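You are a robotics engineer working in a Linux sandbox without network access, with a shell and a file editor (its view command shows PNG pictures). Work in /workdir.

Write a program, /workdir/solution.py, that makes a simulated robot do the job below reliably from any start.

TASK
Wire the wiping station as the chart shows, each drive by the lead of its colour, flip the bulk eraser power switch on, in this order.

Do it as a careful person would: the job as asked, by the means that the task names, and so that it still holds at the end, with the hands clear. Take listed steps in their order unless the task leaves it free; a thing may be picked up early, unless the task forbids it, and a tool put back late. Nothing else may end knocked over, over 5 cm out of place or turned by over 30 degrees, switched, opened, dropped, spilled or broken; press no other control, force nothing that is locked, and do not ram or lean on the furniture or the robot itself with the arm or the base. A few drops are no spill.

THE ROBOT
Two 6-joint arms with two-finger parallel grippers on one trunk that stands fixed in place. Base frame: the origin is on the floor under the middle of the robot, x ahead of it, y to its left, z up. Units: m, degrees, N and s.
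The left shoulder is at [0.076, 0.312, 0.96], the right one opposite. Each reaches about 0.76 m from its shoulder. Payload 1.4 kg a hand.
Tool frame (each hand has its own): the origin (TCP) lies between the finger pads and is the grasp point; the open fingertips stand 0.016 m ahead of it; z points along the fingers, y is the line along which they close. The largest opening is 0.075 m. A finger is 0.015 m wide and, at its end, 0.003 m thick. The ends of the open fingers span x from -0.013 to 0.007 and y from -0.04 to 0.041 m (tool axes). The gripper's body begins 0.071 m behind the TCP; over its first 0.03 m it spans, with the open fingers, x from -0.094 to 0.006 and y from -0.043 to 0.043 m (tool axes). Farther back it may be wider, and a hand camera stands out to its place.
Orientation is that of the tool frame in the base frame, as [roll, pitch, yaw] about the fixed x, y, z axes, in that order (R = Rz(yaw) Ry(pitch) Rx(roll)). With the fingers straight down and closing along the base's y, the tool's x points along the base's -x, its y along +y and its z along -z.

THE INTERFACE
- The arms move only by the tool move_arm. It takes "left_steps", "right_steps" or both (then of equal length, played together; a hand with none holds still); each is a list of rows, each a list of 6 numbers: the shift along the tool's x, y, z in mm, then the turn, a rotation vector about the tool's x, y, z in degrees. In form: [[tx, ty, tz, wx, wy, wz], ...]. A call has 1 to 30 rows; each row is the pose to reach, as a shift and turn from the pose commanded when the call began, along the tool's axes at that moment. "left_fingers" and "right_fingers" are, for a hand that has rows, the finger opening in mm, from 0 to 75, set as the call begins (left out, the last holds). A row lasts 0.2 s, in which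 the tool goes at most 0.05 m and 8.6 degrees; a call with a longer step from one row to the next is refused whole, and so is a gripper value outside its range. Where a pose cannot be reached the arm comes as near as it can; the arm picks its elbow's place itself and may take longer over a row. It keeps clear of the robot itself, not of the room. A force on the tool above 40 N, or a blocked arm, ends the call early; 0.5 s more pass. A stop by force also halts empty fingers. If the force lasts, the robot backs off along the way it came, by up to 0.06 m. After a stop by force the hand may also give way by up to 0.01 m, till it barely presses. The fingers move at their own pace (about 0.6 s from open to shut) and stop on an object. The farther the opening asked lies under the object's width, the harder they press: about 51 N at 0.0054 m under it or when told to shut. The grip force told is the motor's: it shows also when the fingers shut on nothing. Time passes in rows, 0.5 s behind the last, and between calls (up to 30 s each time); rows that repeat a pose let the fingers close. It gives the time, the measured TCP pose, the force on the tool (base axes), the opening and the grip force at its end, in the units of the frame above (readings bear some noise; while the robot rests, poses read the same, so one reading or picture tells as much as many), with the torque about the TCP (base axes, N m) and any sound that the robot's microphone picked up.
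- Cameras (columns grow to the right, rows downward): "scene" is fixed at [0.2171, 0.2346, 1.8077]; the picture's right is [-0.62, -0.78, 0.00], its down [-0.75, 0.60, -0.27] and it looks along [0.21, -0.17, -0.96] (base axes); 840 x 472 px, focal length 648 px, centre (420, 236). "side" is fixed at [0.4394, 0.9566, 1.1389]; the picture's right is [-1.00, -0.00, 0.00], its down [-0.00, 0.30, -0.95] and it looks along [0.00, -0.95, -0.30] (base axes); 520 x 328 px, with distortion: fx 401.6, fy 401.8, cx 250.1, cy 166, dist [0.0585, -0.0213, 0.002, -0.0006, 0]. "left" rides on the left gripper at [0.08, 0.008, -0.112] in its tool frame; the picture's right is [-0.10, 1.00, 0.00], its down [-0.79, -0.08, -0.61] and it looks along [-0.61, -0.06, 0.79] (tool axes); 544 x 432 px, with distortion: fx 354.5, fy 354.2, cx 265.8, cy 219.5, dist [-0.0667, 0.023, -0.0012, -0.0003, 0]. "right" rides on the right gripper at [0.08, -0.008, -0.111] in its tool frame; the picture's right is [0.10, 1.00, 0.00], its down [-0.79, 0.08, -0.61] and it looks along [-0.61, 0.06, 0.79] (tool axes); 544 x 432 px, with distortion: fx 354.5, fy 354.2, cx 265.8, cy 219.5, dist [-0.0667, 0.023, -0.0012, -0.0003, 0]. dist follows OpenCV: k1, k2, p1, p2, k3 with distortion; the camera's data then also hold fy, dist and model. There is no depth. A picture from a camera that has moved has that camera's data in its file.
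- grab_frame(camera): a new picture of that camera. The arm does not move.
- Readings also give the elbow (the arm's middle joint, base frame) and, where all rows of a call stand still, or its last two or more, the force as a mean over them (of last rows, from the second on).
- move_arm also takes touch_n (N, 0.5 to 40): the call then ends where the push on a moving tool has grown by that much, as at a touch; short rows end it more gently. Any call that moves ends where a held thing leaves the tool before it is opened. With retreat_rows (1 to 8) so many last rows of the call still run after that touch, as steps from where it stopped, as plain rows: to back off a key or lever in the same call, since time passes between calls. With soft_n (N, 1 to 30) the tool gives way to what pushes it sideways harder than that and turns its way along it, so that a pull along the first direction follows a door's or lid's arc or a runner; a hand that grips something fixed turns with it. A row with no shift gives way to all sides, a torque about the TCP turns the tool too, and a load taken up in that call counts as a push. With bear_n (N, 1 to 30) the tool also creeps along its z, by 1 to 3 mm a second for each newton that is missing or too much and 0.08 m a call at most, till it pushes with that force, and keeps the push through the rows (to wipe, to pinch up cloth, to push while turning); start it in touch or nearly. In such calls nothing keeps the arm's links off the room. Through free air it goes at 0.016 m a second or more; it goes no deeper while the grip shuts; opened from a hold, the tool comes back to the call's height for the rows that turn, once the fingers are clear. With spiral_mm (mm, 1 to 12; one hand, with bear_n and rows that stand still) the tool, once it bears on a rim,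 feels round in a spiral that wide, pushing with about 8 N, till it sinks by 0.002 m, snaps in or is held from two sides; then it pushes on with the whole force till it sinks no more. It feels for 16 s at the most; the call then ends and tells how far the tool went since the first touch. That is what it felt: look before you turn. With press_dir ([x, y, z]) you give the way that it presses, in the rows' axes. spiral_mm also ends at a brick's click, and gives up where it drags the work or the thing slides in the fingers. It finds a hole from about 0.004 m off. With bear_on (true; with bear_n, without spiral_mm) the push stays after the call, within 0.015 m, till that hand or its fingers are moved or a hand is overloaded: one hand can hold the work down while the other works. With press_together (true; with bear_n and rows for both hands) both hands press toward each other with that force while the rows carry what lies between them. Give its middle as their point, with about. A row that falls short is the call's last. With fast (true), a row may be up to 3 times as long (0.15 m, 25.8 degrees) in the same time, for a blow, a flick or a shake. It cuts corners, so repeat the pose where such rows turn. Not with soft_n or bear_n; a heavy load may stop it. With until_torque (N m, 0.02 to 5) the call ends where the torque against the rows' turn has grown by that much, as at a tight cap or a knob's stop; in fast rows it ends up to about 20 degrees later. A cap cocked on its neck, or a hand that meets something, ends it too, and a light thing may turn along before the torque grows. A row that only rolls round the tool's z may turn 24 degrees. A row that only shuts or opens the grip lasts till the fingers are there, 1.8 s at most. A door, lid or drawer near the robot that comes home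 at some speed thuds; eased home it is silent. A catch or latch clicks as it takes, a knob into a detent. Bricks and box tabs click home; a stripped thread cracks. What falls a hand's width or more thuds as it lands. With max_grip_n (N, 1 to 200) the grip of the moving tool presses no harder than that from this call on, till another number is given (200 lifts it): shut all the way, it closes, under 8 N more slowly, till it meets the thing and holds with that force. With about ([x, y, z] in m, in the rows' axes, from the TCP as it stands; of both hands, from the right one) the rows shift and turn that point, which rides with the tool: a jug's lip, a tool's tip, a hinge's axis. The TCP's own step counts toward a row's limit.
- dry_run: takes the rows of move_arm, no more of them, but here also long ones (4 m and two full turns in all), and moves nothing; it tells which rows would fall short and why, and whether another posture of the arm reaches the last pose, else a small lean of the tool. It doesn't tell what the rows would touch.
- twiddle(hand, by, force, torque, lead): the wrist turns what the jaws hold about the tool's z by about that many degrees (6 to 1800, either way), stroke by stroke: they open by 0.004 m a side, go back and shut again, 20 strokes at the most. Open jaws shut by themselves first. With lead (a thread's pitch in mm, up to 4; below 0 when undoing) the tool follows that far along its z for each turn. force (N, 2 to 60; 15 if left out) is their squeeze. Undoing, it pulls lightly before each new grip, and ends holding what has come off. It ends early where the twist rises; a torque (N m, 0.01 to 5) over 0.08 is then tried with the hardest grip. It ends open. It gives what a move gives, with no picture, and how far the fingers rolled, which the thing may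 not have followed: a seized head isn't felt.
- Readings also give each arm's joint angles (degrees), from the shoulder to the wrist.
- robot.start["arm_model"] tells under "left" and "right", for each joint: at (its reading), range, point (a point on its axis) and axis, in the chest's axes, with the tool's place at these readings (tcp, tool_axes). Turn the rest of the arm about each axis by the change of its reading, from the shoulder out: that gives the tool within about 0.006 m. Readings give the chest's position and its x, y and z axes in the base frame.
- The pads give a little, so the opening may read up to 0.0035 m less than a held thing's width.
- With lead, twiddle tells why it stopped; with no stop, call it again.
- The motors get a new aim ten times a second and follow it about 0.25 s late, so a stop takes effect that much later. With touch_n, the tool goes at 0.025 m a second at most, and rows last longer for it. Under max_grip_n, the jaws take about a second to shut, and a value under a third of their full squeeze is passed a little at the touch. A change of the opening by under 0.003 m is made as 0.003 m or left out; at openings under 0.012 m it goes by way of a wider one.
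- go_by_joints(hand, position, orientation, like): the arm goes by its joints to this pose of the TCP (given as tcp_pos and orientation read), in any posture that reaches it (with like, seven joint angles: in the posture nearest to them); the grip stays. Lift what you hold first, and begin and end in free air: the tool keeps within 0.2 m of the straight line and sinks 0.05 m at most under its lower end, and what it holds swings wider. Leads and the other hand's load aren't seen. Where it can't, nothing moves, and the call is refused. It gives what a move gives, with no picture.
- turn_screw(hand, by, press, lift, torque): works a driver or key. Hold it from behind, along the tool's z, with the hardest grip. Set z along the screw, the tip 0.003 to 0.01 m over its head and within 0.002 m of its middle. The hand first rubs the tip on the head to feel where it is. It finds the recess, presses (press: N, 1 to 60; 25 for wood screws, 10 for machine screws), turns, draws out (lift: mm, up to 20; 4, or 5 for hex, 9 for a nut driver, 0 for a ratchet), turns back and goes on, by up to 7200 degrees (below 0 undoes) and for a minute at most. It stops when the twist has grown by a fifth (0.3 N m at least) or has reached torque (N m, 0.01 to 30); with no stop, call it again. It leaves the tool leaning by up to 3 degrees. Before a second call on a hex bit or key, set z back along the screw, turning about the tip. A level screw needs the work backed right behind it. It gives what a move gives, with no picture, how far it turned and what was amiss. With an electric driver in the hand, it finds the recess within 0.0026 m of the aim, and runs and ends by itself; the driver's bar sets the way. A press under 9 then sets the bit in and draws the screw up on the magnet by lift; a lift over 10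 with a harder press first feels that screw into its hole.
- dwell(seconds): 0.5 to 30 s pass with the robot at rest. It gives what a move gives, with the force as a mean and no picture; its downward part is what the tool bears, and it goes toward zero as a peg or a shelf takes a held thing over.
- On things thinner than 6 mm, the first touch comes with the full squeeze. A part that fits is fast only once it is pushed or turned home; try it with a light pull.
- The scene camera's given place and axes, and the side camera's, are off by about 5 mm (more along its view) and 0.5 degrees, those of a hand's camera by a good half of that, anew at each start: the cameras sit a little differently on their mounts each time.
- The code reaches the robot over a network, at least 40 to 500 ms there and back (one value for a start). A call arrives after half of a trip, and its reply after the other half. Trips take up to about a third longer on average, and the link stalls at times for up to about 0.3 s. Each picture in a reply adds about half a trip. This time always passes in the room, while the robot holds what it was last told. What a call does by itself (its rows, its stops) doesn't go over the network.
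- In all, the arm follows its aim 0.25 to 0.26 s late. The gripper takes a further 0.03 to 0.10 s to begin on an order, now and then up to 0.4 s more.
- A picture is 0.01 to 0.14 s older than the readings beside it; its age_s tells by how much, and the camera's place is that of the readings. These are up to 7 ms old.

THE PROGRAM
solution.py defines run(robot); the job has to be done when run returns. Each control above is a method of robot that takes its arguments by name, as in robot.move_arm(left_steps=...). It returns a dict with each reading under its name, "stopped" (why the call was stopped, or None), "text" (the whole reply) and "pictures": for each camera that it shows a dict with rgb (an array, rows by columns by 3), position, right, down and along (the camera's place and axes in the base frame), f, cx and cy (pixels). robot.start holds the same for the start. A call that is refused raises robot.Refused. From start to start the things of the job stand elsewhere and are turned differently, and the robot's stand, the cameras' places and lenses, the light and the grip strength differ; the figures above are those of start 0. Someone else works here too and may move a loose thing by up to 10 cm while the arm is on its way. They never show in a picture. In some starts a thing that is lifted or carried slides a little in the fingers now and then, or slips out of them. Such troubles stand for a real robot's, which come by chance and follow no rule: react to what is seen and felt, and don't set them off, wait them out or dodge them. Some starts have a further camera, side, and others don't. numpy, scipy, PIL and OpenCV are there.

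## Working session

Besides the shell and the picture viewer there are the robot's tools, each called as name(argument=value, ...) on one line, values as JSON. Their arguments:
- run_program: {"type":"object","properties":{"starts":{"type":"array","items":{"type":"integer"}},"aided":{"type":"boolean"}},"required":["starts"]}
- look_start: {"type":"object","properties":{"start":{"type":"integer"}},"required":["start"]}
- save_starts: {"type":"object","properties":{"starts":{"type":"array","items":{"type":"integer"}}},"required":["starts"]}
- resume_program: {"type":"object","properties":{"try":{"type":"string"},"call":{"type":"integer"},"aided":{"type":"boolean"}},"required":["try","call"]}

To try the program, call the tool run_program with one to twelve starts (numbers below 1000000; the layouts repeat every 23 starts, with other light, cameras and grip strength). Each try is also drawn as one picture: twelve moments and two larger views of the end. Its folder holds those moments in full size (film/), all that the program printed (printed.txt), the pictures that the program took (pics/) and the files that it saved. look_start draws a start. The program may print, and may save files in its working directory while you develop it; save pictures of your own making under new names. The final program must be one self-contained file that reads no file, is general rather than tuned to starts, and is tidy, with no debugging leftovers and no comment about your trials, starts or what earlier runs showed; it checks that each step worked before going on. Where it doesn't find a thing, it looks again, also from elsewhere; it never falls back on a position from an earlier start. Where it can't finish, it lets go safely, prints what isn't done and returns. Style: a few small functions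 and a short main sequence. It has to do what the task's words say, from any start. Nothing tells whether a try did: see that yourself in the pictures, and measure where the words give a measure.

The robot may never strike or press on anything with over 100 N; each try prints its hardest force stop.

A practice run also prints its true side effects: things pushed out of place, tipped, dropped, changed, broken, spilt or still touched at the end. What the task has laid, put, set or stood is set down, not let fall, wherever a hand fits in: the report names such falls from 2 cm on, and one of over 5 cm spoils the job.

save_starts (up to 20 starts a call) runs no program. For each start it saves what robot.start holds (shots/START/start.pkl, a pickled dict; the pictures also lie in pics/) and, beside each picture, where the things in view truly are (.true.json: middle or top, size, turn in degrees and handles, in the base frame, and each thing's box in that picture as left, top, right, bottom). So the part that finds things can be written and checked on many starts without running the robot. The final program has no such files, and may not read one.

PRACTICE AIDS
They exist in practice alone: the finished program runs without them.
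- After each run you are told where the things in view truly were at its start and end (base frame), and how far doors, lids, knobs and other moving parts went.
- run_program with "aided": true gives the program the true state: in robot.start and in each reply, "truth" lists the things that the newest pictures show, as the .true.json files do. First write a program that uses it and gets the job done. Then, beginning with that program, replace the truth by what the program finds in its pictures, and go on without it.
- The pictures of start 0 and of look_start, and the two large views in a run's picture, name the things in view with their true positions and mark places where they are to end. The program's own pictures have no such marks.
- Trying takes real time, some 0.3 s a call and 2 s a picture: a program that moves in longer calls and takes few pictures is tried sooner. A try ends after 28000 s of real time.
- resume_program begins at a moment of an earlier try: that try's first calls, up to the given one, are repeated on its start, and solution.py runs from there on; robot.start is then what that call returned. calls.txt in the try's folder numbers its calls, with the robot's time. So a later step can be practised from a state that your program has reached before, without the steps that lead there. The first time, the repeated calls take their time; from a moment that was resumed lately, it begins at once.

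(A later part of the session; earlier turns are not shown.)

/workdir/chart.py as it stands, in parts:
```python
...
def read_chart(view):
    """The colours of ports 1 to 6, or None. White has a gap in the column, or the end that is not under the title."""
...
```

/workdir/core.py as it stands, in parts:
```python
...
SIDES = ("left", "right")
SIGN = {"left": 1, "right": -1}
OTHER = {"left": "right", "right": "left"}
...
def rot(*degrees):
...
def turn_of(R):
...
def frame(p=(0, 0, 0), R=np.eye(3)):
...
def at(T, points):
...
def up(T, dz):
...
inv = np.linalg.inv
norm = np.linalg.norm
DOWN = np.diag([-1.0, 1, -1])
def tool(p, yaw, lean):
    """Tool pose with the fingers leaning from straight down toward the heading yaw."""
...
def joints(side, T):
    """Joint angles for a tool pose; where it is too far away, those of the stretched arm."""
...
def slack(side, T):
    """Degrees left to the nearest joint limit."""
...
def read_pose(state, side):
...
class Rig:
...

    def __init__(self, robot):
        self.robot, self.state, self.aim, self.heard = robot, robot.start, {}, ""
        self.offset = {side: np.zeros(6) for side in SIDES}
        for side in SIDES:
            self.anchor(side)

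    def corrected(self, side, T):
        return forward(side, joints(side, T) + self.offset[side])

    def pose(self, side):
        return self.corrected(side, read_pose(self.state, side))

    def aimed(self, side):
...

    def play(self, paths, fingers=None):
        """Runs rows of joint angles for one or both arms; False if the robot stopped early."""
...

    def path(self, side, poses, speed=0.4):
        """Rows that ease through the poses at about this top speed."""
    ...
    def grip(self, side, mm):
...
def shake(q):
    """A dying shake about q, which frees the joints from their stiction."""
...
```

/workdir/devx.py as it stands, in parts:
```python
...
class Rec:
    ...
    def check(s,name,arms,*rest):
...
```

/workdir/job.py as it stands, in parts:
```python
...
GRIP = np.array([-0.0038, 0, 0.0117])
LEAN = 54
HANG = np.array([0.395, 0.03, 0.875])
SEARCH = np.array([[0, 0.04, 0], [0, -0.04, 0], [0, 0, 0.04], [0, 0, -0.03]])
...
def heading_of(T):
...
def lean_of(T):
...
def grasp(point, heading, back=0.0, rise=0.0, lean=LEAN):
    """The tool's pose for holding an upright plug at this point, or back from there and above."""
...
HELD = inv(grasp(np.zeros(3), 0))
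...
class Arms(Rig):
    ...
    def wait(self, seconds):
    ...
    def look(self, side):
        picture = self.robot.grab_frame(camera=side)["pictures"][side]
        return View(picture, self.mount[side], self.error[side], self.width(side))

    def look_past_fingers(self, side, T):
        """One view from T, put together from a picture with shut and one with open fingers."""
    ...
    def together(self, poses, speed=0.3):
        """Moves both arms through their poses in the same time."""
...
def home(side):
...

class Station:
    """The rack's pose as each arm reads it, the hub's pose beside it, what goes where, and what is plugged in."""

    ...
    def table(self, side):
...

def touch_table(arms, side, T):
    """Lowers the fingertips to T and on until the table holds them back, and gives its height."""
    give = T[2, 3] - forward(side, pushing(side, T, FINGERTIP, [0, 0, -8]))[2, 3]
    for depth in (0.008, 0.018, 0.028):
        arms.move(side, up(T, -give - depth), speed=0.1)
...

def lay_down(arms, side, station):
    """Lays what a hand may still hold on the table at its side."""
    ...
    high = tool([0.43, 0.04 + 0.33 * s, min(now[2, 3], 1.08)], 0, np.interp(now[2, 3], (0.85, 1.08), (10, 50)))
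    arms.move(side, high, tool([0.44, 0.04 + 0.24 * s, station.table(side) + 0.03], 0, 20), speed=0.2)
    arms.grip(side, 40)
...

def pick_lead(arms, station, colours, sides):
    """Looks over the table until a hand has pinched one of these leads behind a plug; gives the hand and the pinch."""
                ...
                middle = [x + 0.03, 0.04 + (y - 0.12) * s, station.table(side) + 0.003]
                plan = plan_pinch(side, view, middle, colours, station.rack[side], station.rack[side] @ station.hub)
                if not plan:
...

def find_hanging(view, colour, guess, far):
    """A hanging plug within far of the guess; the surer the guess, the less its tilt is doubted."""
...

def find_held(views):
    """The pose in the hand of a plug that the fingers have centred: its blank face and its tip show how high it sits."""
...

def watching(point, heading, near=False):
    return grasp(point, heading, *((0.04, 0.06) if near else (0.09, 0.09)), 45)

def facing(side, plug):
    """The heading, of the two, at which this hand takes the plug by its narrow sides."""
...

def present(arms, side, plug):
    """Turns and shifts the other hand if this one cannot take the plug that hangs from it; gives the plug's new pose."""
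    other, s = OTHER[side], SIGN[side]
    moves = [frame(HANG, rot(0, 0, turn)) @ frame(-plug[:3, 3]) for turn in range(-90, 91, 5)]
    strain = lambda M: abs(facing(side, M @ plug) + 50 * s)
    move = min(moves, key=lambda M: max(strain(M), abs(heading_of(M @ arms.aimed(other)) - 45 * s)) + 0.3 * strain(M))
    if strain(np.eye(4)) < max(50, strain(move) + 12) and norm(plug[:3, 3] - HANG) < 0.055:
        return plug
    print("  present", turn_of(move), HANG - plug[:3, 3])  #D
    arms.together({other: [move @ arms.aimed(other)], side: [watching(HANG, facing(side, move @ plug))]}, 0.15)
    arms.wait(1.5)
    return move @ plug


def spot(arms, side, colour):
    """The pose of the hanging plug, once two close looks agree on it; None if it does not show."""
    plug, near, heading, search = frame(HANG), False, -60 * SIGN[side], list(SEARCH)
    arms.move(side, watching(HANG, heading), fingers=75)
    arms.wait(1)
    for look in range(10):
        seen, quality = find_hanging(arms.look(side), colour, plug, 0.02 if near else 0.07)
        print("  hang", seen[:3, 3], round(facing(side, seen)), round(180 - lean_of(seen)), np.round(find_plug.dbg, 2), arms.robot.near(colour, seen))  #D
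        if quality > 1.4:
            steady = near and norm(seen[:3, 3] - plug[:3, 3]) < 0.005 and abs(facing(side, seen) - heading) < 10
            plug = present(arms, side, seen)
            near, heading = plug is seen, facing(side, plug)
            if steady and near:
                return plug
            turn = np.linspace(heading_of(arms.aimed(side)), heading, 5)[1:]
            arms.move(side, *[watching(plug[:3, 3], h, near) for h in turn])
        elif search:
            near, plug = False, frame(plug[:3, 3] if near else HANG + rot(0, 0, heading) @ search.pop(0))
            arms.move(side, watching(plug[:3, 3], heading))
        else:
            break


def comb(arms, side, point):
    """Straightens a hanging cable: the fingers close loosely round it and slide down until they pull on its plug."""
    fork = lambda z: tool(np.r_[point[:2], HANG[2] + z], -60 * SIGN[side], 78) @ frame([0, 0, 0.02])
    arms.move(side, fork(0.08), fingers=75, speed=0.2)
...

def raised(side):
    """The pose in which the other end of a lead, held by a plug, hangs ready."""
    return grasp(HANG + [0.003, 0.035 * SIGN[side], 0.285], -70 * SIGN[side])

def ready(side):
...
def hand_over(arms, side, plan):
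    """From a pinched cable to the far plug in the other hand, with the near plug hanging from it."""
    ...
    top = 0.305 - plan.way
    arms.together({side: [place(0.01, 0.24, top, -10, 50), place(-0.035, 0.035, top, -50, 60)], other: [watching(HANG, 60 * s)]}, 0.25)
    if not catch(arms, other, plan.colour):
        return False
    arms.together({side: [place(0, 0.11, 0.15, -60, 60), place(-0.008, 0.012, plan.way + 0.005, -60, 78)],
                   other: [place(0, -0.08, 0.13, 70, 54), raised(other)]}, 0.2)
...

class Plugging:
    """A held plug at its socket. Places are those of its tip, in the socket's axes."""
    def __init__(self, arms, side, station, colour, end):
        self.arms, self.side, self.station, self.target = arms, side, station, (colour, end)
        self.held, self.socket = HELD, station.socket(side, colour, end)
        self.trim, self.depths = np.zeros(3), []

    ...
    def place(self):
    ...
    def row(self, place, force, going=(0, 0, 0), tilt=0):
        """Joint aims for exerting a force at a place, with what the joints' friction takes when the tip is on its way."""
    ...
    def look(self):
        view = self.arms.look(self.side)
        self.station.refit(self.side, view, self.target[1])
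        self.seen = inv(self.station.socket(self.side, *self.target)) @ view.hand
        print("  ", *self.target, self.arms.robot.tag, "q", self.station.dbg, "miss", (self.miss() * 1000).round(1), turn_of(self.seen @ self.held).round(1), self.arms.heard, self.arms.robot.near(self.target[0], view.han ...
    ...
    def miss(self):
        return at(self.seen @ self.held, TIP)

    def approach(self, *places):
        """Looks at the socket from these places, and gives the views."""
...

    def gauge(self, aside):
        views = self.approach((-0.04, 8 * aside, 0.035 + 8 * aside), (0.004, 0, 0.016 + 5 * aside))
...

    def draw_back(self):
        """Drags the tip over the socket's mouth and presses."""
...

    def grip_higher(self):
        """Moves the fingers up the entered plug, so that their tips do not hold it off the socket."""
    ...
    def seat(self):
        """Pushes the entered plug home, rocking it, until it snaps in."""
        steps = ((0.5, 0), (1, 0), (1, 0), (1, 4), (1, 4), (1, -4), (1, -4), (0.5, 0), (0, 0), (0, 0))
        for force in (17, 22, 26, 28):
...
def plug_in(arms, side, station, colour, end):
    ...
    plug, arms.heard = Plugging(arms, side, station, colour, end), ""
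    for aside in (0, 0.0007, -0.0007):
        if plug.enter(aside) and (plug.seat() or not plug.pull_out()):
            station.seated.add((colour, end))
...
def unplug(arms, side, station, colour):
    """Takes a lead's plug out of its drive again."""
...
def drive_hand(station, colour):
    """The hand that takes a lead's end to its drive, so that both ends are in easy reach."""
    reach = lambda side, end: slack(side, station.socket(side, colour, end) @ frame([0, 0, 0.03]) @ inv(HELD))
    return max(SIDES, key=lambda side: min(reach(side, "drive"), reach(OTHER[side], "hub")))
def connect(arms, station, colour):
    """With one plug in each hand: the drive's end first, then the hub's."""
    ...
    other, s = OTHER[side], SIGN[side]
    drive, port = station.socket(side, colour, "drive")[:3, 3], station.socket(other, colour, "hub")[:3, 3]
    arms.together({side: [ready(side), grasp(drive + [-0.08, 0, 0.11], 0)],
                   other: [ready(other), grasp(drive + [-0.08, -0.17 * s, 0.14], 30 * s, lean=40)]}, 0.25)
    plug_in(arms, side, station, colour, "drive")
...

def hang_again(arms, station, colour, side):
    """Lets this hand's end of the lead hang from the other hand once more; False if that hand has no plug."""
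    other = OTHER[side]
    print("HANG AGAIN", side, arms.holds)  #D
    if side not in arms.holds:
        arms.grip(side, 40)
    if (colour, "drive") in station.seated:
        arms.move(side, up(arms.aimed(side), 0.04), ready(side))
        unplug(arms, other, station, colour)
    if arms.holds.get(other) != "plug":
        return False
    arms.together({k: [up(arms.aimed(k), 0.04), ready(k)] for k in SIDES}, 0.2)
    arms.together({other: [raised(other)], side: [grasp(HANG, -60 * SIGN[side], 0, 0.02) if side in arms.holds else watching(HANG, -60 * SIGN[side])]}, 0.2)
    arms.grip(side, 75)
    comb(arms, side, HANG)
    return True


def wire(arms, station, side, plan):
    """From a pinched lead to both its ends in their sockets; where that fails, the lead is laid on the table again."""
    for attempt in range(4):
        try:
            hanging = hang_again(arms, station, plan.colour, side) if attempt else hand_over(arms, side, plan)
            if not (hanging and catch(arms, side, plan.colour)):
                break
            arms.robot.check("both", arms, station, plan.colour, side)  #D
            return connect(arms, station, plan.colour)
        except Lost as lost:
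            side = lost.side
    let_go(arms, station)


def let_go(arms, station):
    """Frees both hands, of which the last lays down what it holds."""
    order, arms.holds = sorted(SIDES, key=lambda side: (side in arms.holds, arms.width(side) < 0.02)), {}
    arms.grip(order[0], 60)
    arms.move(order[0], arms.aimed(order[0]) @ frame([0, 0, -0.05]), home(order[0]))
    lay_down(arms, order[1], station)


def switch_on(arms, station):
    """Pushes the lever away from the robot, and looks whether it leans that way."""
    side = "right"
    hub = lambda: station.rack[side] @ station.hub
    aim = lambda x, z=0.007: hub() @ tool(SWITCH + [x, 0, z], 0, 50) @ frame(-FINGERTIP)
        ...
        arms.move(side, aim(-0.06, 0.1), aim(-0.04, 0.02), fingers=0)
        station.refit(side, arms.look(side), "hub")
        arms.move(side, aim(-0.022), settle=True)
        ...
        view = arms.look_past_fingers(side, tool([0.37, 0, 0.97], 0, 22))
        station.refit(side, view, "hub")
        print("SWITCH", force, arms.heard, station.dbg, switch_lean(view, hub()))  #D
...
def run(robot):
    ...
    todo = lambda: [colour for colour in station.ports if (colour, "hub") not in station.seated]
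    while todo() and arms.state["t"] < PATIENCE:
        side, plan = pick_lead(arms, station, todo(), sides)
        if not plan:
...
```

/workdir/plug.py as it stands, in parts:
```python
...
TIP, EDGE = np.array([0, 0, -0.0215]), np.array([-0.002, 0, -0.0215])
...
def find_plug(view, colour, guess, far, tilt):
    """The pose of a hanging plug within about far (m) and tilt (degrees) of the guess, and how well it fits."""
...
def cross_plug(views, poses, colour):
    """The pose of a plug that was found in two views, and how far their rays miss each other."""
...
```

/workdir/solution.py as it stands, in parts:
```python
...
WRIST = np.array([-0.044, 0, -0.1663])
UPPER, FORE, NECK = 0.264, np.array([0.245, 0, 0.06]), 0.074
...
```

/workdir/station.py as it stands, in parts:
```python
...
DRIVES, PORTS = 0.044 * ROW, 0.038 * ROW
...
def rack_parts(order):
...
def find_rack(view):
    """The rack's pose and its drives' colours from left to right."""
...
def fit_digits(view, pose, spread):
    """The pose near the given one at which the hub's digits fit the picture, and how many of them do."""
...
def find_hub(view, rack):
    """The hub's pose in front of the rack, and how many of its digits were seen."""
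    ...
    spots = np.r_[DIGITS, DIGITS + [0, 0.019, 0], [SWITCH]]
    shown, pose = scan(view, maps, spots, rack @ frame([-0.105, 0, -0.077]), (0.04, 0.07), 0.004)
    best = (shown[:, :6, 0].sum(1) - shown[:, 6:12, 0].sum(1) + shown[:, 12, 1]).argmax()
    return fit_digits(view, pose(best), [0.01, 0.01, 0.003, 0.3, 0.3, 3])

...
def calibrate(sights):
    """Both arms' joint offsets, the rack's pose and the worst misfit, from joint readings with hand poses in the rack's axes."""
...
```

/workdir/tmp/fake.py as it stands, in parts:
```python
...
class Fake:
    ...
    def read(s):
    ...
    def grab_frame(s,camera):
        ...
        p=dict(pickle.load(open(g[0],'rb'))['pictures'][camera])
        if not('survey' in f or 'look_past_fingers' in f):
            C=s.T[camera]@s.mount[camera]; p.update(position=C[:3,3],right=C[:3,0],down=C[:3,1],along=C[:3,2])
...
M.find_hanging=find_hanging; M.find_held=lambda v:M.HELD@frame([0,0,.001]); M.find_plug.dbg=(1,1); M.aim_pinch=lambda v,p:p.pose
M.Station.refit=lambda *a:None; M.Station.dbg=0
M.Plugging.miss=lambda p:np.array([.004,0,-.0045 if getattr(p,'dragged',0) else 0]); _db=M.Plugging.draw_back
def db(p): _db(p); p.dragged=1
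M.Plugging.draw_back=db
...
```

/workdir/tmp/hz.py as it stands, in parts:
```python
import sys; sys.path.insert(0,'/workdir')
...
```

View /workdir/tmp/a.png

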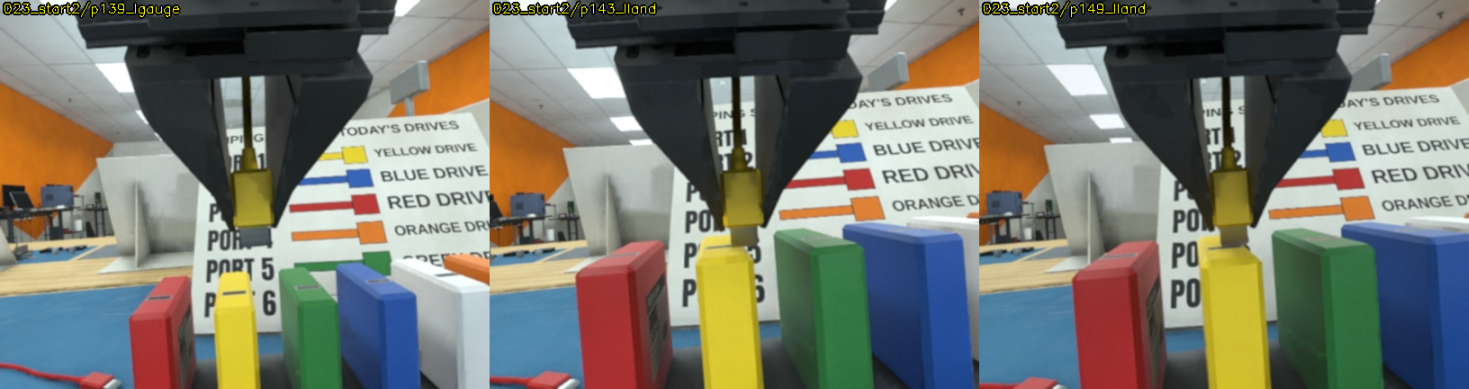

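View /workdir/runs/023_start2/film/10_206s.png

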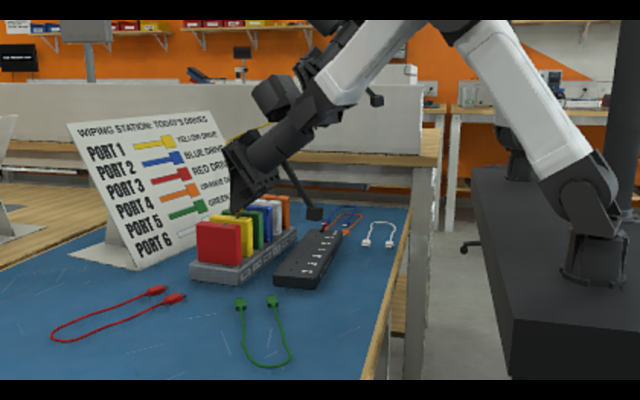

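```bash
cd /workdir && python3 - <<'EOF'
import re
s=open('job.py').read()
def sub(a,b,new):
    global s
    i=s.index(a); j=s.index(b,i)
    s=s[:i]+new+s[j:]
def rep(a,b,n=1):
    global s
    assert s.count(a)>=1,a
    s=s.replace(a,b)
rep("LEAN = 54","LEAN = 59")
sub("    def __init__(self, robot):\n        self.state, self.mount","    def play(",'''    def __init__(self, robot):
        self.told, self.mount, self.holds = {}, {}, {}
        for side in SIDES:
            picture, hand = robot.start["pictures"][side], read_pose(robot.start, side)
            self.told[side] = inv(hand) @ placed(picture)
            view = View(picture, hand, self.told[side])
            view.free[330:] = 0
            hand = fit([view], fingers(robot.start[side + "_grip_width"]), hand, [0.003, 0.003, 0.004] + [0.3] * 3, (25, 8, 3))[0]
            self.mount[side] = inv(hand) @ placed(picture)
        super().__init__(robot)

''')
rep("return View(picture, self.mount[side], self.error[side], self.width(side))","return View(picture, self.corrected(side, placed(picture) @ inv(self.told[side])), self.mount[side], self.width(side))")
sub("class Station:","def touch_table",'''def watching(point, heading, distance=0.09):
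    return grasp(point, heading, distance, distance, 45)


class Station:
    """The poses of the rack and, in its axes, of the hub, what goes where, and what is plugged in."""

    def __init__(self):
        self.rack, self.hub, self.drives, self.ports, self.seated = None, None, None, None, set()

    def find(self, arms, side):
        """Finds the rack and the hub from above; gives the view that shows them, or None."""
        for point in ((0.37, 0.04, 0.96), (0.35, 0.08, 0.97), (0.38, 0, 0.95), (0.36, 0.04, 1.0)):
            view = arms.look_past_fingers(side, tool(point, 0, 22))
            rack, order, quality = find_rack(view)
            hub, digits = find_hub(view, rack)
            print("survey", side, rack[:3, 3], turn_of(rack), order, quality, (inv(rack) @ hub)[:3, 3], turn_of(hub), digits)  #D
            if quality > 0.7 and digits >= 5:
                self.rack, self.hub, self.drives = rack, inv(rack) @ hub, order
                return view

    def sights(self, arms, side):
        """An arm's joint readings in three postures, each with the hand's pose as seen in the rack's axes."""
        view, s = self.find(arms, side), SIGN[side]
        if view is None:
            return []
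        seen = [(view, self.rack)]
        for T in (watching(HANG, -55 * s), grasp(self.rack[:3, 3] + [-0.08, 0, 0.06], 20 * s)):
            arms.move(side, T)
            view = arms.look(side)
            rack, quality = fit([view], rack_parts(self.drives), self.rack, [0.012] * 3 + [3] * 3, (60, 40, 20, 8, 3))
            print("  sight", rack[:3, 3], turn_of(rack), quality)  #D
            seen += [(view, rack)] * int(quality > 0.7)
        return [(side, joints(side, view.hand), inv(rack) @ view.hand) for view, rack in seen]

    def survey(self, arms):
        """Reads the chart, and finds the station and by it the errors of the joints' readings."""
        for attempt in range(3):
            sights = []
            for side in SIDES:
                sights += self.sights(arms, side)
                for y, yaw in np.array([(0.05, 0), (0.15, -10)]) * SIGN[side]:
                    self.ports = self.ports or read_chart(arms.look_past_fingers(side, tool([0.43, y, 1.07], yaw, 40)))
                arms.move(side, home(side))
            offsets, rack, misfit = calibrate(sights)
            print("CALIBRATED", offsets, rack[:3, 3], turn_of(rack), misfit, len(sights), self.ports)  #D
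            if self.ports and len(sights) >= 6 - attempt and misfit < 3 + attempt:
                arms.correct(offsets)
                self.rack, self.table = rack, rack[2, 3] - 0.104
                return True
        return False

    def socket(self, colour, end):
        if end == "drive":
            return self.rack @ frame(DRIVES[self.drives.index(colour)])
        return self.rack @ self.hub @ frame(PORTS[self.ports.index(colour)])

    def refit(self, view, end):
        """Corrects the station's pose from a close view of the drives, and of the hub's digits."""
        rack, quality = fit([view], rack_parts(self.drives), self.rack, [0.005] * 3 + [1.5] * 3, (30, 15, 8, 3))
        self.dbg = f"{quality:.2f} {(rack[:3, 3] * 1000).round(1)} {turn_of(rack).round(1)}"  #D
        if quality > 0.5:
            self.rack = rack
        if end == "hub":
            spread = np.array([0.001, 0.0003, 0.0005, 0.15, 0.15, 0.15]) if quality > 0.5 else [0.003] * 3 + [0.3] * 3
            self.rack = fit_digits(view, self.rack @ self.hub, spread)[0] @ inv(self.hub)
            self.dbg += f" {((self.rack @ self.hub - rack @ self.hub)[:3, 3] * 1000).round(1)}"  #D


''')
rep("for depth in (0.008, 0.018, 0.028):","for depth in (0.003, 0.009, 0.015):")
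rep("station.table(side)","station.table")
rep("station.rack[side], station.rack[side] @ station.hub","station.rack, station.rack @ station.hub")
sub("def find_hanging","def find_held","")
sub("def watching(point, heading, near","def facing","")
sub("def present","def raised",'''def present(arms, side, plug):
    """Turns and shifts the other hand if this one cannot take the plug that hangs from it; gives the plug's new pose."""
    other, s = OTHER[side], SIGN[side]
    moves = [frame(HANG, rot(0, 0, turn)) @ frame(-plug[:3, 3]) for turn in range(-90, 91, 5)]
    strain = lambda M: abs(facing(side, M @ plug) + 50 * s)
    move = min(moves, key=lambda M: max(strain(M), abs(heading_of(M @ arms.aimed(other)) - 45 * s)) + 0.3 * strain(M))
    if strain(np.eye(4)) < max(35, strain(move) + 12) and norm(plug[:3, 3] - HANG) < 0.055:
        return plug
    print("  present", turn_of(move), HANG - plug[:3, 3])  #D
    arms.together({other: [move @ arms.aimed(other)], side: [watching(HANG, heading_of(arms.aimed(side)))]}, 0.15)
    arms.wait(1.5)
    return move @ plug


def spot(arms, side, colour):
    """The pose of the hanging plug, from looks in two directions; None if it does not show."""
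    plug, sure, seen, search, headings = frame(HANG), False, [], list(SEARCH), [-70 * SIGN[side], -8 * SIGN[side]]
    for look in range(12):
        turn = np.linspace(heading_of(arms.aimed(side)), headings[0], 4)[1:]
        arms.move(side, *[watching(plug[:3, 3], heading, 0.065 if sure else 0.09) for heading in turn], fingers=75)
        arms.wait(0.5 if sure else 1)
        view = arms.look(side)
        found, quality = find_plug(view, colour, plug, *((0.03, 21) if sure else (0.07, 42)))
        print("  hang", found[:3, 3], round(facing(side, found)), round(180 - lean_of(found)), np.round(find_plug.dbg, 2), arms.robot.tag, arms.robot.near(colour, found))  #D
        if quality < 1.4:
            if not search:
                break
            plug, sure, seen = frame(plug[:3, 3] if sure else HANG + rot(0, 0, headings[0]) @ search.pop(0)), False, []
            continue
        plug, sure, seen = found, True, seen[-1:] + [(view, found)]
        if len(seen) == 2:
            crossed, miss = cross_plug(*zip(*seen), colour)
            print("  cross", crossed[:3, 3], round(facing(side, crossed)), turn_of(rot(0, 0, -facing(side, crossed)) @ crossed[:3, :3] @ rot(0, 0, 180 * (abs(facing(side, crossed) - heading_of(crossed)) % 360 > 90))).round(), round(miss * 1000, 1))  #D
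            if miss < 0.003 + 0.0003 * look:
                plug, seen = present(arms, side, crossed), []
                if plug is crossed:
                    return plug
                continue
        headings.reverse()


def catching(side, plug, lean):
    """The tool's pose for taking a hanging plug: it follows the plug's tilt to the side, and a marked one ahead or back."""
    heading = facing(side, plug)
    x, y, z = rot(0, 0, -heading) @ plug[:3, 2]
    roll, pitch = np.degrees(np.arctan2([-y, x], z))
    turns = [rot(0, 0, heading) @ rot(a, 0, 0) @ rot(0, pitch - np.clip(pitch, -2, 5), 0) for a in np.linspace(np.clip(roll, -35, 35), 0, 6)]
    return max((frame(plug[:3, 3], R) @ grasp(np.zeros(3), 0, -0.002, 0.003, lean) for R in turns), key=lambda T: min(slack(side, T), 5))


def catch(arms, side, colour):
    """Takes the plug that hangs from the other hand."""
    lean = LEAN + 1
    for attempt in range(5):
        plug = spot(arms, side, colour)
        if plug is None:
            break
        T, heading = catching(side, plug, lean), facing(side, plug)
        before = frame(rot(0, 0, heading) @ [-0.055, 0, 0.01]) @ T
        arms.move(side, watching(plug[:3, 3], heading, 0.065), before, T, fingers=50, speed=0.25, settle=True)
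        width = arms.grip(side, 0)
        view = arms.look(side)  #D
        print("CAUGHT", width, round((inv(HELD) @ find_held([view]))[2, 3] * 1000, 1), arms.robot.tag, (at(inv(view.hand @ HELD), plug[:3, 3]) * 1000).round(1), turn_of(inv(T) @ view.hand).round(1), arms.robot.near(colour, view.hand @ HELD))  #D
        if 0.0156 < width < 0.0165 + 0.0001 * attempt:
            arms.holds[side] = "plug"
            return True
        lean += 2 * (width > 0.02)
        arms.grip(side, 60)
        arms.move(side, before, speed=0.2)
    return False


''')
rep("grasp(HANG + [0.003, 0.035 * SIGN[side], 0.285]","grasp(HANG + [0.028, 0.035 * SIGN[side], 0.285]")
rep("other: [watching(HANG, 60 * s)]}","other: [watching(HANG, 70 * s)]}")
sub("    arms.together({side: [place(0, 0.11, 0.15","class Plugging",'''    arms.together({side: [place(0, 0.11, 0.15, -60, 60), place(-0.008, 0.012, plan.way + 0.005, -60, 70)],
                   other: [place(0, -0.08, 0.13, 70, LEAN), raised(other)]}, 0.2)
    arms.grip(side, 75)
    return True


''')
rep("station.socket(side, colour, end)\n        self.trim, self.depths = np.zeros(3), []","station.socket(colour, end)\n        self.trim, self.level = np.zeros(3), 0")
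rep("self.station.refit(self.side, view, self.target[1])","self.station.refit(view, self.target[1])")
rep("self.station.socket(self.side, *self.target)","self.station.socket(*self.target)")
rep("        return at(self.seen @ self.held, TIP)\n","        return at(self.seen @ self.held, TIP) - [0, 0, self.level]\n")
sub("    def gauge","    def draw_back",'''    def gauge(self):
        """Measures how high the plug sits in the fingers."""
        self.held, self.level = find_held(self.approach((-0.04, 0, 0.035), (0.004, 0, 0.016))), 0
        print("   held", (inv(HELD) @ self.held)[2, 3] * 1000, self.arms.width(self.side))  #D

    def land(self, place, first):
        """Sets the tip down. Where it first shows to stand tells something of how far ahead in the fingers it is."""
        aim = place + self.trim
        hover = self.arms.path(self.side, [self.pose(aim + [0, 0, 0.006])], 0.15)
        self.arms.play({self.side: hover + shake(hover[-1]) + [self.row(aim, [0, 0, -f], (0, 0, -1)) for f in (0, 2, 4, 4)]})
        view, shift = self.look(), np.zeros(3)
        if first:
            ray = (at(self.held, EDGE) - at(inv(view.hand), view.eye[:3, 3])) * [1, 0, 1]
            shift = ray * 0.5 * np.clip(self.miss()[2], -0.0006, 0.0006) / -(self.seen[2, :3] @ ray) * (abs(self.miss()[2]) < 0.0015)
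            self.held = frame(shift) @ self.held
            self.level = np.clip(self.miss()[2], -0.001, 0.001)
            print("      shift", (self.seen[:3, :3] @ shift * 1000).round(1), "level", round(self.level * 1000, 1))  #D
        self.landed = aim + self.seen[:3, :3] @ shift
        self.trim = self.trim + (place - self.miss() + self.landed - aim) * [1, 1, 0] * (0.9 if first else 0.6)

''')
sub("    def draw_back","    def grip_higher",'''    def draw_back(self, beyond):
        """Drags the tip over the socket's mouth and presses."""
        x = self.miss()[0]
        rows = [self.row(self.landed - [way, 0, 0], [-3.6, 0, -4], (-1, 0, 0)) for way in np.arange(0, x + beyond, 0.0015)]
        presses = ((beyond - 0.002, 7), (0.002, 10), (0, 10), (0, 10), (0, 4))
        self.arms.play({self.side: rows + [self.row(self.landed - [x + way, 0, 0], [0, 0, -f], (0, 0, -1)) for way, f in presses]})
        self.look()

    def enter(self, behind, aside):
        """Sets the plug down behind the socket and draws it back until it drops in."""
        self.gauge()
        for attempt in range(5):
            self.land(np.array([behind, aside, 0]), attempt == 0)
            x, y, z = self.miss()
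            if z > -0.0017 and abs(y - aside) < 0.0012 and abs(x - behind) < 0.005:
                self.draw_back(behind + 0.003)
            if self.miss()[2] < -0.0017:
                return True
        return False

''')
rep("    for aside in (0, 0.0007, -0.0007):\n        if plug.enter(aside) and","    for behind, aside in ((0.005, 0), (0.008, 0.0007), (0.008, -0.0007)):\n        if plug.enter(behind, aside) and")
rep("(1, 4), (1, 4), (1, -4), (1, -4)","(1, 4), (1, 4), (1, -3), (1, -3)")
rep("station.socket(side, colour, end) @ frame([0, 0, 0.03])","station.socket(colour, end) @ frame([0, 0, 0.03])")
rep('station.socket(side, colour, "drive")[:3, 3], station.socket(other, colour, "hub")[:3, 3]','station.socket(colour, "drive")[:3, 3], station.socket(colour, "hub")[:3, 3]')
rep("grasp(drive + [-0.08, -0.17 * s, 0.14], 30 * s, lean=40)","grasp(drive + [-0.05, -0.135 * s, 0.13], 35 * s, lean=45)")
sub("def hang_again","def switch_on",'''def hang_again(arms, station, colour, side):
    """Lets this hand's end of the lead hang from the other hand once more; False if that hand has no plug."""
    other = OTHER[side]
    print("HANG AGAIN", side, arms.holds)  #D
    if side not in arms.holds:
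        arms.grip(side, 40)
    if (colour, "drive") in station.seated:
        arms.move(side, up(arms.aimed(side), 0.04), ready(side))
        unplug(arms, other, station, colour)
    if arms.holds.get(other) != "plug":
        return False
    arms.together({k: [up(arms.aimed(k), 0.04), ready(k)] for k in SIDES}, 0.2)
    arms.together({other: [raised(other)], side: [grasp(HANG, -60 * SIGN[side], 0, 0.02) if side in arms.holds else watching(HANG, -60 * SIGN[side])]}, 0.2)
    arms.grip(side, 75)
    return True


def wire(arms, station, side, plan):
    """From a pinched lead to both its ends in their sockets; where that fails, the hands let go of it."""
    for attempt in range(5):
        try:
            hanging = hang_again(arms, station, plan.colour, side) if attempt else hand_over(arms, side, plan)
            if hanging and catch(arms, side, plan.colour):
                arms.robot.check("both", arms, station, plan.colour, side)  #D
                return connect(arms, station, plan.colour)
            if (plan.colour, "drive") not in station.seated:
                break
        except Lost as lost:
            side = lost.side
    let_go(arms, station, (plan.colour, "drive") in station.seated)


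def let_go(arms, station, fast):
    """Frees both hands, of which the last lays down what it holds: before the hub if the lead's other end is fast."""
    order, arms.holds = sorted(SIDES, key=lambda side: (side in arms.holds, arms.width(side) < 0.02)), {}
    arms.grip(order[0], 60)
    arms.move(order[0], arms.aimed(order[0]) @ frame([0, 0, -0.05]), home(order[0]))
    lay_down(arms, order[1], station, fast)


''')
sub("def lay_down","def pick_lead",'''def lay_down(arms, side, station, fast=False):
    """Lays what a hand may still hold on the table: at its side, or before the hub if it is fast in a drive."""
    print("LAY DOWN", side)  #D
    arms.holds.pop(side, None)
    s, z = SIGN[side], min(arms.aimed(side)[2, 3], 1.08)
    x, far, near = (station.rack[0, 3] - 0.2, 0, 0) if fast else (0.43, 0.33 * s, 0.24 * s)
    high = tool([x, 0.04 + far, z], 0, np.interp(z, (0.85, 1.08), (10, 50)))
    arms.move(side, high, tool([x, 0.04 + near, station.table + 0.03], 0, 20), speed=0.2)
    arms.grip(side, 40)
    arms.move(side, up(arms.aimed(side), 0.1), home(side))


''')
rep("hub = lambda: station.rack[side] @ station.hub","hub = lambda: station.rack @ station.hub")
rep('station.refit(side, arms.look(side), "hub")','station.refit(arms.look(side), "hub")')
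rep('station.refit(side, view, "hub")','station.refit(view, "hub")')
sub("    for side in SIDES:\n        station.survey","    while todo()",'''    if not station.survey(arms):
        return print("Nothing done: the station or its chart was not found.")
    robot.check("cal", arms, station)  #D
    todo = lambda: [colour for colour in station.ports if (colour, "hub") not in station.seated]
''')
rep("side, plan = pick_lead(arms, station, todo(), sides)",'side, plan = pick_lead(arms, station, [colour for colour in todo() if (colour, "drive") not in station.seated], sides)')
open('job.py','w').write(s)

s=open('core.py').read()
rep("    def corrected(self",'''    def correct(self, offsets):
        self.aim = {side: self.aim[side] - self.offset[side] + offsets[side] for side in SIDES}
        self.offset = offsets

    def corrected(self''')
open('core.py','w').write(s)
s=open('station.py').read()
rep("rack @ frame([-0.105, 0, -0.077])","rack @ frame([-0.105, 0, -0.0755])")
rep("[0.01, 0.01, 0.003, 0.3, 0.3, 3])","[0.01, 0.01, 0.0001, 0.05, 0.05, 3])")
open('station.py','w').write(s)
EOF
python3 tmp/hz.py; sed -n '/^def spot/,/^def catching/p' job.py | grep -n 'print("  cross"'
```

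```text
023_start0/ l [-103.8   -2.4  -75.5    0.    -0.    -6. ] 1.07 6
023_start0/ r [-103.8   -2.4  -75.5    0.    -0.    -6. ] 1.04 6
023_start1/ l [-117.4    1.9  -75.5    0.    -0.     8.3] 1.13 5
023_start1/ r [-117.6    2.2  -75.5    0.     0.     8.3] 1.03 6
023_start10 l [-102.8   23.6  -75.5    0.     0.    -1. ] 1.01 6
023_start10 r [-102.9   23.6  -75.5    0.    -0.    -1. ] 1.0 6
023_start13 l [-121.8   17.8  -75.5   -0.    -0.     3.1] 1.08 6
023_start13 r [-122.4   17.6  -75.5   -0.    -0.     3. ] 0.89 6
023_start2/ l [-102.2   -5.   -75.5    0.     0.     6. ] 0.96 6
023_start2/ r [-102.5   -5.3  -75.5    0.     0.     6.3] 0.91 6
023_start7/ l [-102.5    9.4  -75.5    0.     0.     5.1] 1.17 6
023_start7/ r [-102.1    9.8  -75.5    0.     0.     5.1] 0.96 5
023_start8/ l [-102.9   15.1  -75.5    0.     0.    -5.9] 1.08 6
023_start8/ r [-103.3   15.1  -75.5    0.     0.    -5.7] 1.14 6
023_start9/ l [-122.6   27.1  -75.5    0.    -0.    -0.3] 1.09 6
023_start9/ r [-122.6   27.2  -75.5   -0.    -0.    -0.4] 1.04 6
19:            print("  cross", crossed[:3, 3], round(facing(side, crossed)), turn_of(rot(0, 0, -facing(side, crossed)) @ crossed[:3, :3] @ rot(0, 0, 180 * (abs(facing(side, crossed) - heading_of(crossed)) % 360 > 90))).round(), round(miss * 1000, 1))  #D
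```

```bash
cd /workdir && python3 - <<'EOF'
s=open('job.py').read()
s=s.replace("        arms.wait(0.5 if sure else 1)\n","        if not seen:\n            arms.wait(1)\n")
s=s.replace("    arms.wait(1.5)\n    return move @ plug","    return move @ plug")
open('job.py','w').write(s)
s=open('tmp/fake.py').read()
i=s.index('def find_hanging'); j=s.index('M.Station.refit')
s=s[:i]+'''def find_plug(view,colour,guess,far,tilt):
    if far>.03 and np.allclose(guess[:3,:3],np.eye(3)): return frame(guess[:3,3]+dice.normal(0,.01,3),rot(dice.normal(0,12,3)*[1,1,0])@rot(0,0,dice.uniform(0,180))),2*(dice.random()>10*RATE)
    return guess.copy(),2
find_plug.dbg=(1,1); M.find_plug=find_plug; M.cross_plug=lambda v,p,c:(p[-1].copy(),0.001); M.find_held=lambda v:M.HELD@frame([0,0,.001]); M.aim_pinch=lambda v,p:p.pose
_fit=M.fit; LAST=[]
def fit(views,parts,pose,spread,reaches=(12,5,3)):
    if reaches[0]==60: LAST.append(pose); return pose,1
    return _fit(views,parts,pose,spread,reaches)
M.fit=fit; M.calibrate=lambda s:({k:np.zeros(6) for k in SIDES},LAST[-1],1)
'''+s[j:]
s=s.replace("def db(p): _db(p);","def db(p,b): _db(p,b);")
s=s.replace("if not('survey' in f or 'look_past_fingers' in f):","if not('look_past_fingers' in f):")
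s=s.replace("M.Plugging.miss=lambda p:np.array([.004,0,-.0045 if getattr(p,'dragged',0) else 0])","M.Plugging.miss=lambda p:np.array([.004,0,-.0045 if getattr(p,'dragged',0) else 0])")
open('tmp/fake.py','w').write(s)
EOF
ls tmp/fake_extra.py; python3 assemble.py dbg && time python3 tmp/fake.py 4 0 1 > tmp/f.log 2>&1; grep -cE 'LOW|BIG' tmp/f.log; grep -E 'LOW|BIG' tmp/f.log | sed 's/ [0-9.-]* / /' | sort | uniq -c | sort -rn | head -20; tail -5 tmp/f.log
```

```text
1285 lines
7
      2 LOW SLACK left catch:959 < hand_over:988 < wire:1178 < run:1232 < run:1283
      1 LOW SLACK right connect:1150 < wire:1181 < run:1232 < run:1283
      1 LOW SLACK right catch:960 < wire:1179 < run:1232 < run:1283
      1 LOW SLACK right catch:959 < wire:1179 < run:1232 < run:1283
      1 LOW SLACK left hand_over:990 < wire:1178 < run:1232 < run:1283
      1 LOW SLACK left catch:960 < hand_over:988 < wire:1178 < run:1232 < run:1283
SWITCH 12  0 -0.006231495699587575
SWITCH 18  0 -0.006231495699587575
SWITCH 26  0 -0.006231495699587575
Not done: all leads are wired, but the switch is still off.
t 622.3999999999996 calls 292 pics 160ls: cannot access 'tmp/fake_extra.py': No such file or directory

real	0m11.133s
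user	0m10.180s
sys	0m1.111s
```

```bash
cd /workdir && grep -E -B3 'LOW|BIG' tmp/f.log | cut -c1-170 | head -50; for s in 2 3 4; do python3 tmp/fake.py 4 0 $s 2>&1 | grep -E 'LOW|BIG|Error' | cut -c1-60; done
```

```text
  hang [0.3904 0.0423 0.8846] -81 33 [1 1] 246_lspot 
  hang [0.3904 0.0423 0.8846] -81 33 [1 1] 248_lspot 
  cross [0.3904 0.0423 0.8846] -81 [ -6. -32.   2.] 1.0
LOW SLACK left 1.0 catch:959 < hand_over:988 < wire:1178 < run:1232 < run:1283
LOW SLACK left 1.0 catch:959 < hand_over:988 < wire:1178 < run:1232 < run:1283
LOW SLACK left 1.0 catch:960 < hand_over:988 < wire:1178 < run:1232 < run:1283
CAUGHT 0.016 1.0 252_lcatch [1.4 0.8 1.6] [-0.1  0.9 -2. ] 
LOW SLACK left 1.0 hand_over:990 < wire:1178 < run:1232 < run:1283
--
  hang [0.404  0.0209 0.8687] 19 30 [1 1] 320_rspot 
  hang [0.404  0.0209 0.8687] 19 30 [1 1] 322_rspot 
  cross [0.404  0.0209 0.8687] 19 [ -6. -29.   2.] 1.0
LOW SLACK right 1.0 catch:959 < wire:1179 < run:1232 < run:1283
LOW SLACK right 2.9 catch:960 < wire:1179 < run:1232 < run:1283
CAUGHT 0.016 1.0 325_rcatch [-2.1 -0.  -3. ] [-0.  0.  0.] 
CHECK both 325 450.4
LOW SLACK right 2.9 connect:1150 < wire:1181 < run:1232 < run:1283
LOW SLACK left 1.1 present:909 < spot:934 < catch:954 < wire
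LOW SLACK left 1.1 connect:1150 < wire:1181 < run:1232 < run
```

```bash
cd /workdir && python3 - <<'EOF'
s=open('job.py').read()
s=s.replace("pitch - np.clip(pitch, -2, 5), 0)","np.clip(pitch - np.clip(pitch, -2, 5), -10, 10), 0)")
s=s.replace("""    move = min(moves, key=lambda M: max(strain(M), abs(heading_of(M @ arms.aimed(other)) - 45 * s)) + 0.3 * strain(M))
""","""    holding = lambda T: abs(heading_of(T) - 45 * s) + 20 * max(4 - slack(other, T), 0)
    move = min(moves, key=lambda M: max(strain(M), holding(M @ arms.aimed(other))) + 0.3 * strain(M))
""")
open('job.py','w').write(s)
EOF
python3 assemble.py dbg; cat > tmp/cl.py <<'EOF'
import sys; sys.path.insert(0,'/workdir')
from solution import *
def cloud(side,T):
    P=[np.mgrid[-94:7:20,-50:51:20,-131:-70:20].reshape(3,-1).T/1000, np.array([[x,y,z] for x,y,z in ((0,0,16),(-10,12,0),(-10,-12,0),(-30,25,-30),(-30,-25,-30))])/1000]
    d=np.random.default_rng(0).normal(size=(80,3)); d/=norm(d,axis=1)[:,None]
    P+=[WRIST+.045*d,[.08,0,-.111]+.025*d]
    W=at(T,np.concatenate(P)); q=joints(side,T); neck=q[1]+q[2]+q[3]-180
    return np.r_[W,at(T,WRIST)+rot(0,0,q[0])@rot(0,neck,0)[:,2]*NECK+.045*d]
gap=lambda a,b:cKDTree(cloud('left',a)).query(cloud('right',b))[0].min()
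for yaw in(-9,0,9):
  for y in (.16,.11,.06):
    drive=np.array([.58,y,.844]); A=grasp(drive+[0,0,.02],yaw); A2=grasp(drive+[-.08,0,.11],0)
    print(yaw,y,[(round(gap(A,B),3),round(gap(A2,B),3),round(slack('right',B))) for B in (grasp(drive+[-.08,-.17,.14],30,lean=40),grasp(drive+[-.05,-.135,.13],35,lean=45),grasp(drive+[-.04,-.135,.10],45,lean=55),grasp(drive+[-.03,-.12,.11],55,lean=55))])
print('ready',gap(ready('left'),ready('right')))
EOF
python3 tmp/cl.py
```

```text
1286 lines
-9 0.16 [(np.float64(0.117), np.float64(0.077), 49), (np.float64(0.083), np.float64(0.053), 55), (np.float64(0.088), np.float64(0.064), 74), (np.float64(0.074), np.float64(0.06), 63)]
-9 0.11 [(np.float64(0.117), np.float64(0.077), 52), (np.float64(0.083), np.float64(0.053), 59), (np.float64(0.088), np.float64(0.064), 72), (np.float64(0.074), np.float64(0.06), 63)]
-9 0.06 [(np.float64(0.117), np.float64(0.077), 54), (np.float64(0.083), np.float64(0.053), 61), (np.float64(0.088), np.float64(0.064), 67), (np.float64(0.074), np.float64(0.06), 59)]
0 0.16 [(np.float64(0.106), np.float64(0.077), 49), (np.float64(0.071), np.float64(0.053), 55), (np.float64(0.079), np.float64(0.064), 74), (np.float64(0.069), np.float64(0.06), 63)]
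0 0.11 [(np.float64(0.106), np.float64(0.077), 52), (np.float64(0.071), np.float64(0.053), 59), (np.float64(0.079), np.float64(0.064), 72), (np.float64(0.069), np.float64(0.06), 63)]
0 0.06 [(np.float64(0.106), np.float64(0.077), 54), (np.float64(0.071), np.float64(0.053), 61), (np.float64(0.079), np.float64(0.064), 67), (np.float64(0.069), np.float64(0.06), 59)]
9 0.16 [(np.float64(0.097), np.float64(0.077), 49), (np.float64(0.06), np.float64(0.053), 55), (np.float64(0.069), np.float64(0.064), 74), (np.float64(0.06), np.float64(0.06), 63)]
9 0.11 [(np.float64(0.097), np.float64(0.077), 52), (np.float64(0.06), np.float64(0.053), 59), (np.float64(0.069), np.float64(0.064), 72), (np.float64(0.06), np.float64(0.06), 63)]
9 0.06 [(np.float64(0.097), np.float64(0.077), 54), (np.float64(0.06), np.float64(0.053), 61), (np.float64(0.069), np.float64(0.064), 67), (np.float64(0.06), np.float64(0.06), 59)]
ready 0.11782876103273393
```

```bash
cd /workdir && sed -i 's/grasp(drive + \[-0.05, -0.135 \* s, 0.13\], 35 \* s, lean=45)/grasp(drive + [-0.045, -0.135 * s, 0.12], 45 * s, lean=55)/' job.py && sed -i 's/^CAP=230/CAP=450/' devx.py && python3 assemble.py dbg && for a in "4 0 1" "5 0.01 2" "4 0.02 3" "3 0.01 5"; do python3 tmp/fake.py $a > tmp/f.log 2>&1; grep -E 'LOW|BIG|Error' tmp/f.log | cut -c1-70 | sed 's/ [0-9.-]* / /' | sort | uniq -c; grep -cE 'HANG AGAIN|LAY' tmp/f.log; tail -2 tmp/f.log; done
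```

```text
1286 lines
0
Not done: all leads are wired, but the switch is still off.
t 619.9999999999998 calls 291 pics 160
0
Not done: all leads are wired, but the switch is still off.
t 675.0999999999989 calls 323 pics 175
7
Not done: all leads are wired, but the switch is still off.
t 853.3999999999954 calls 420 pics 208
9
Not done: all leads are wired, but the switch is still off.
t 966.7999999999938 calls 468 pics 230
```

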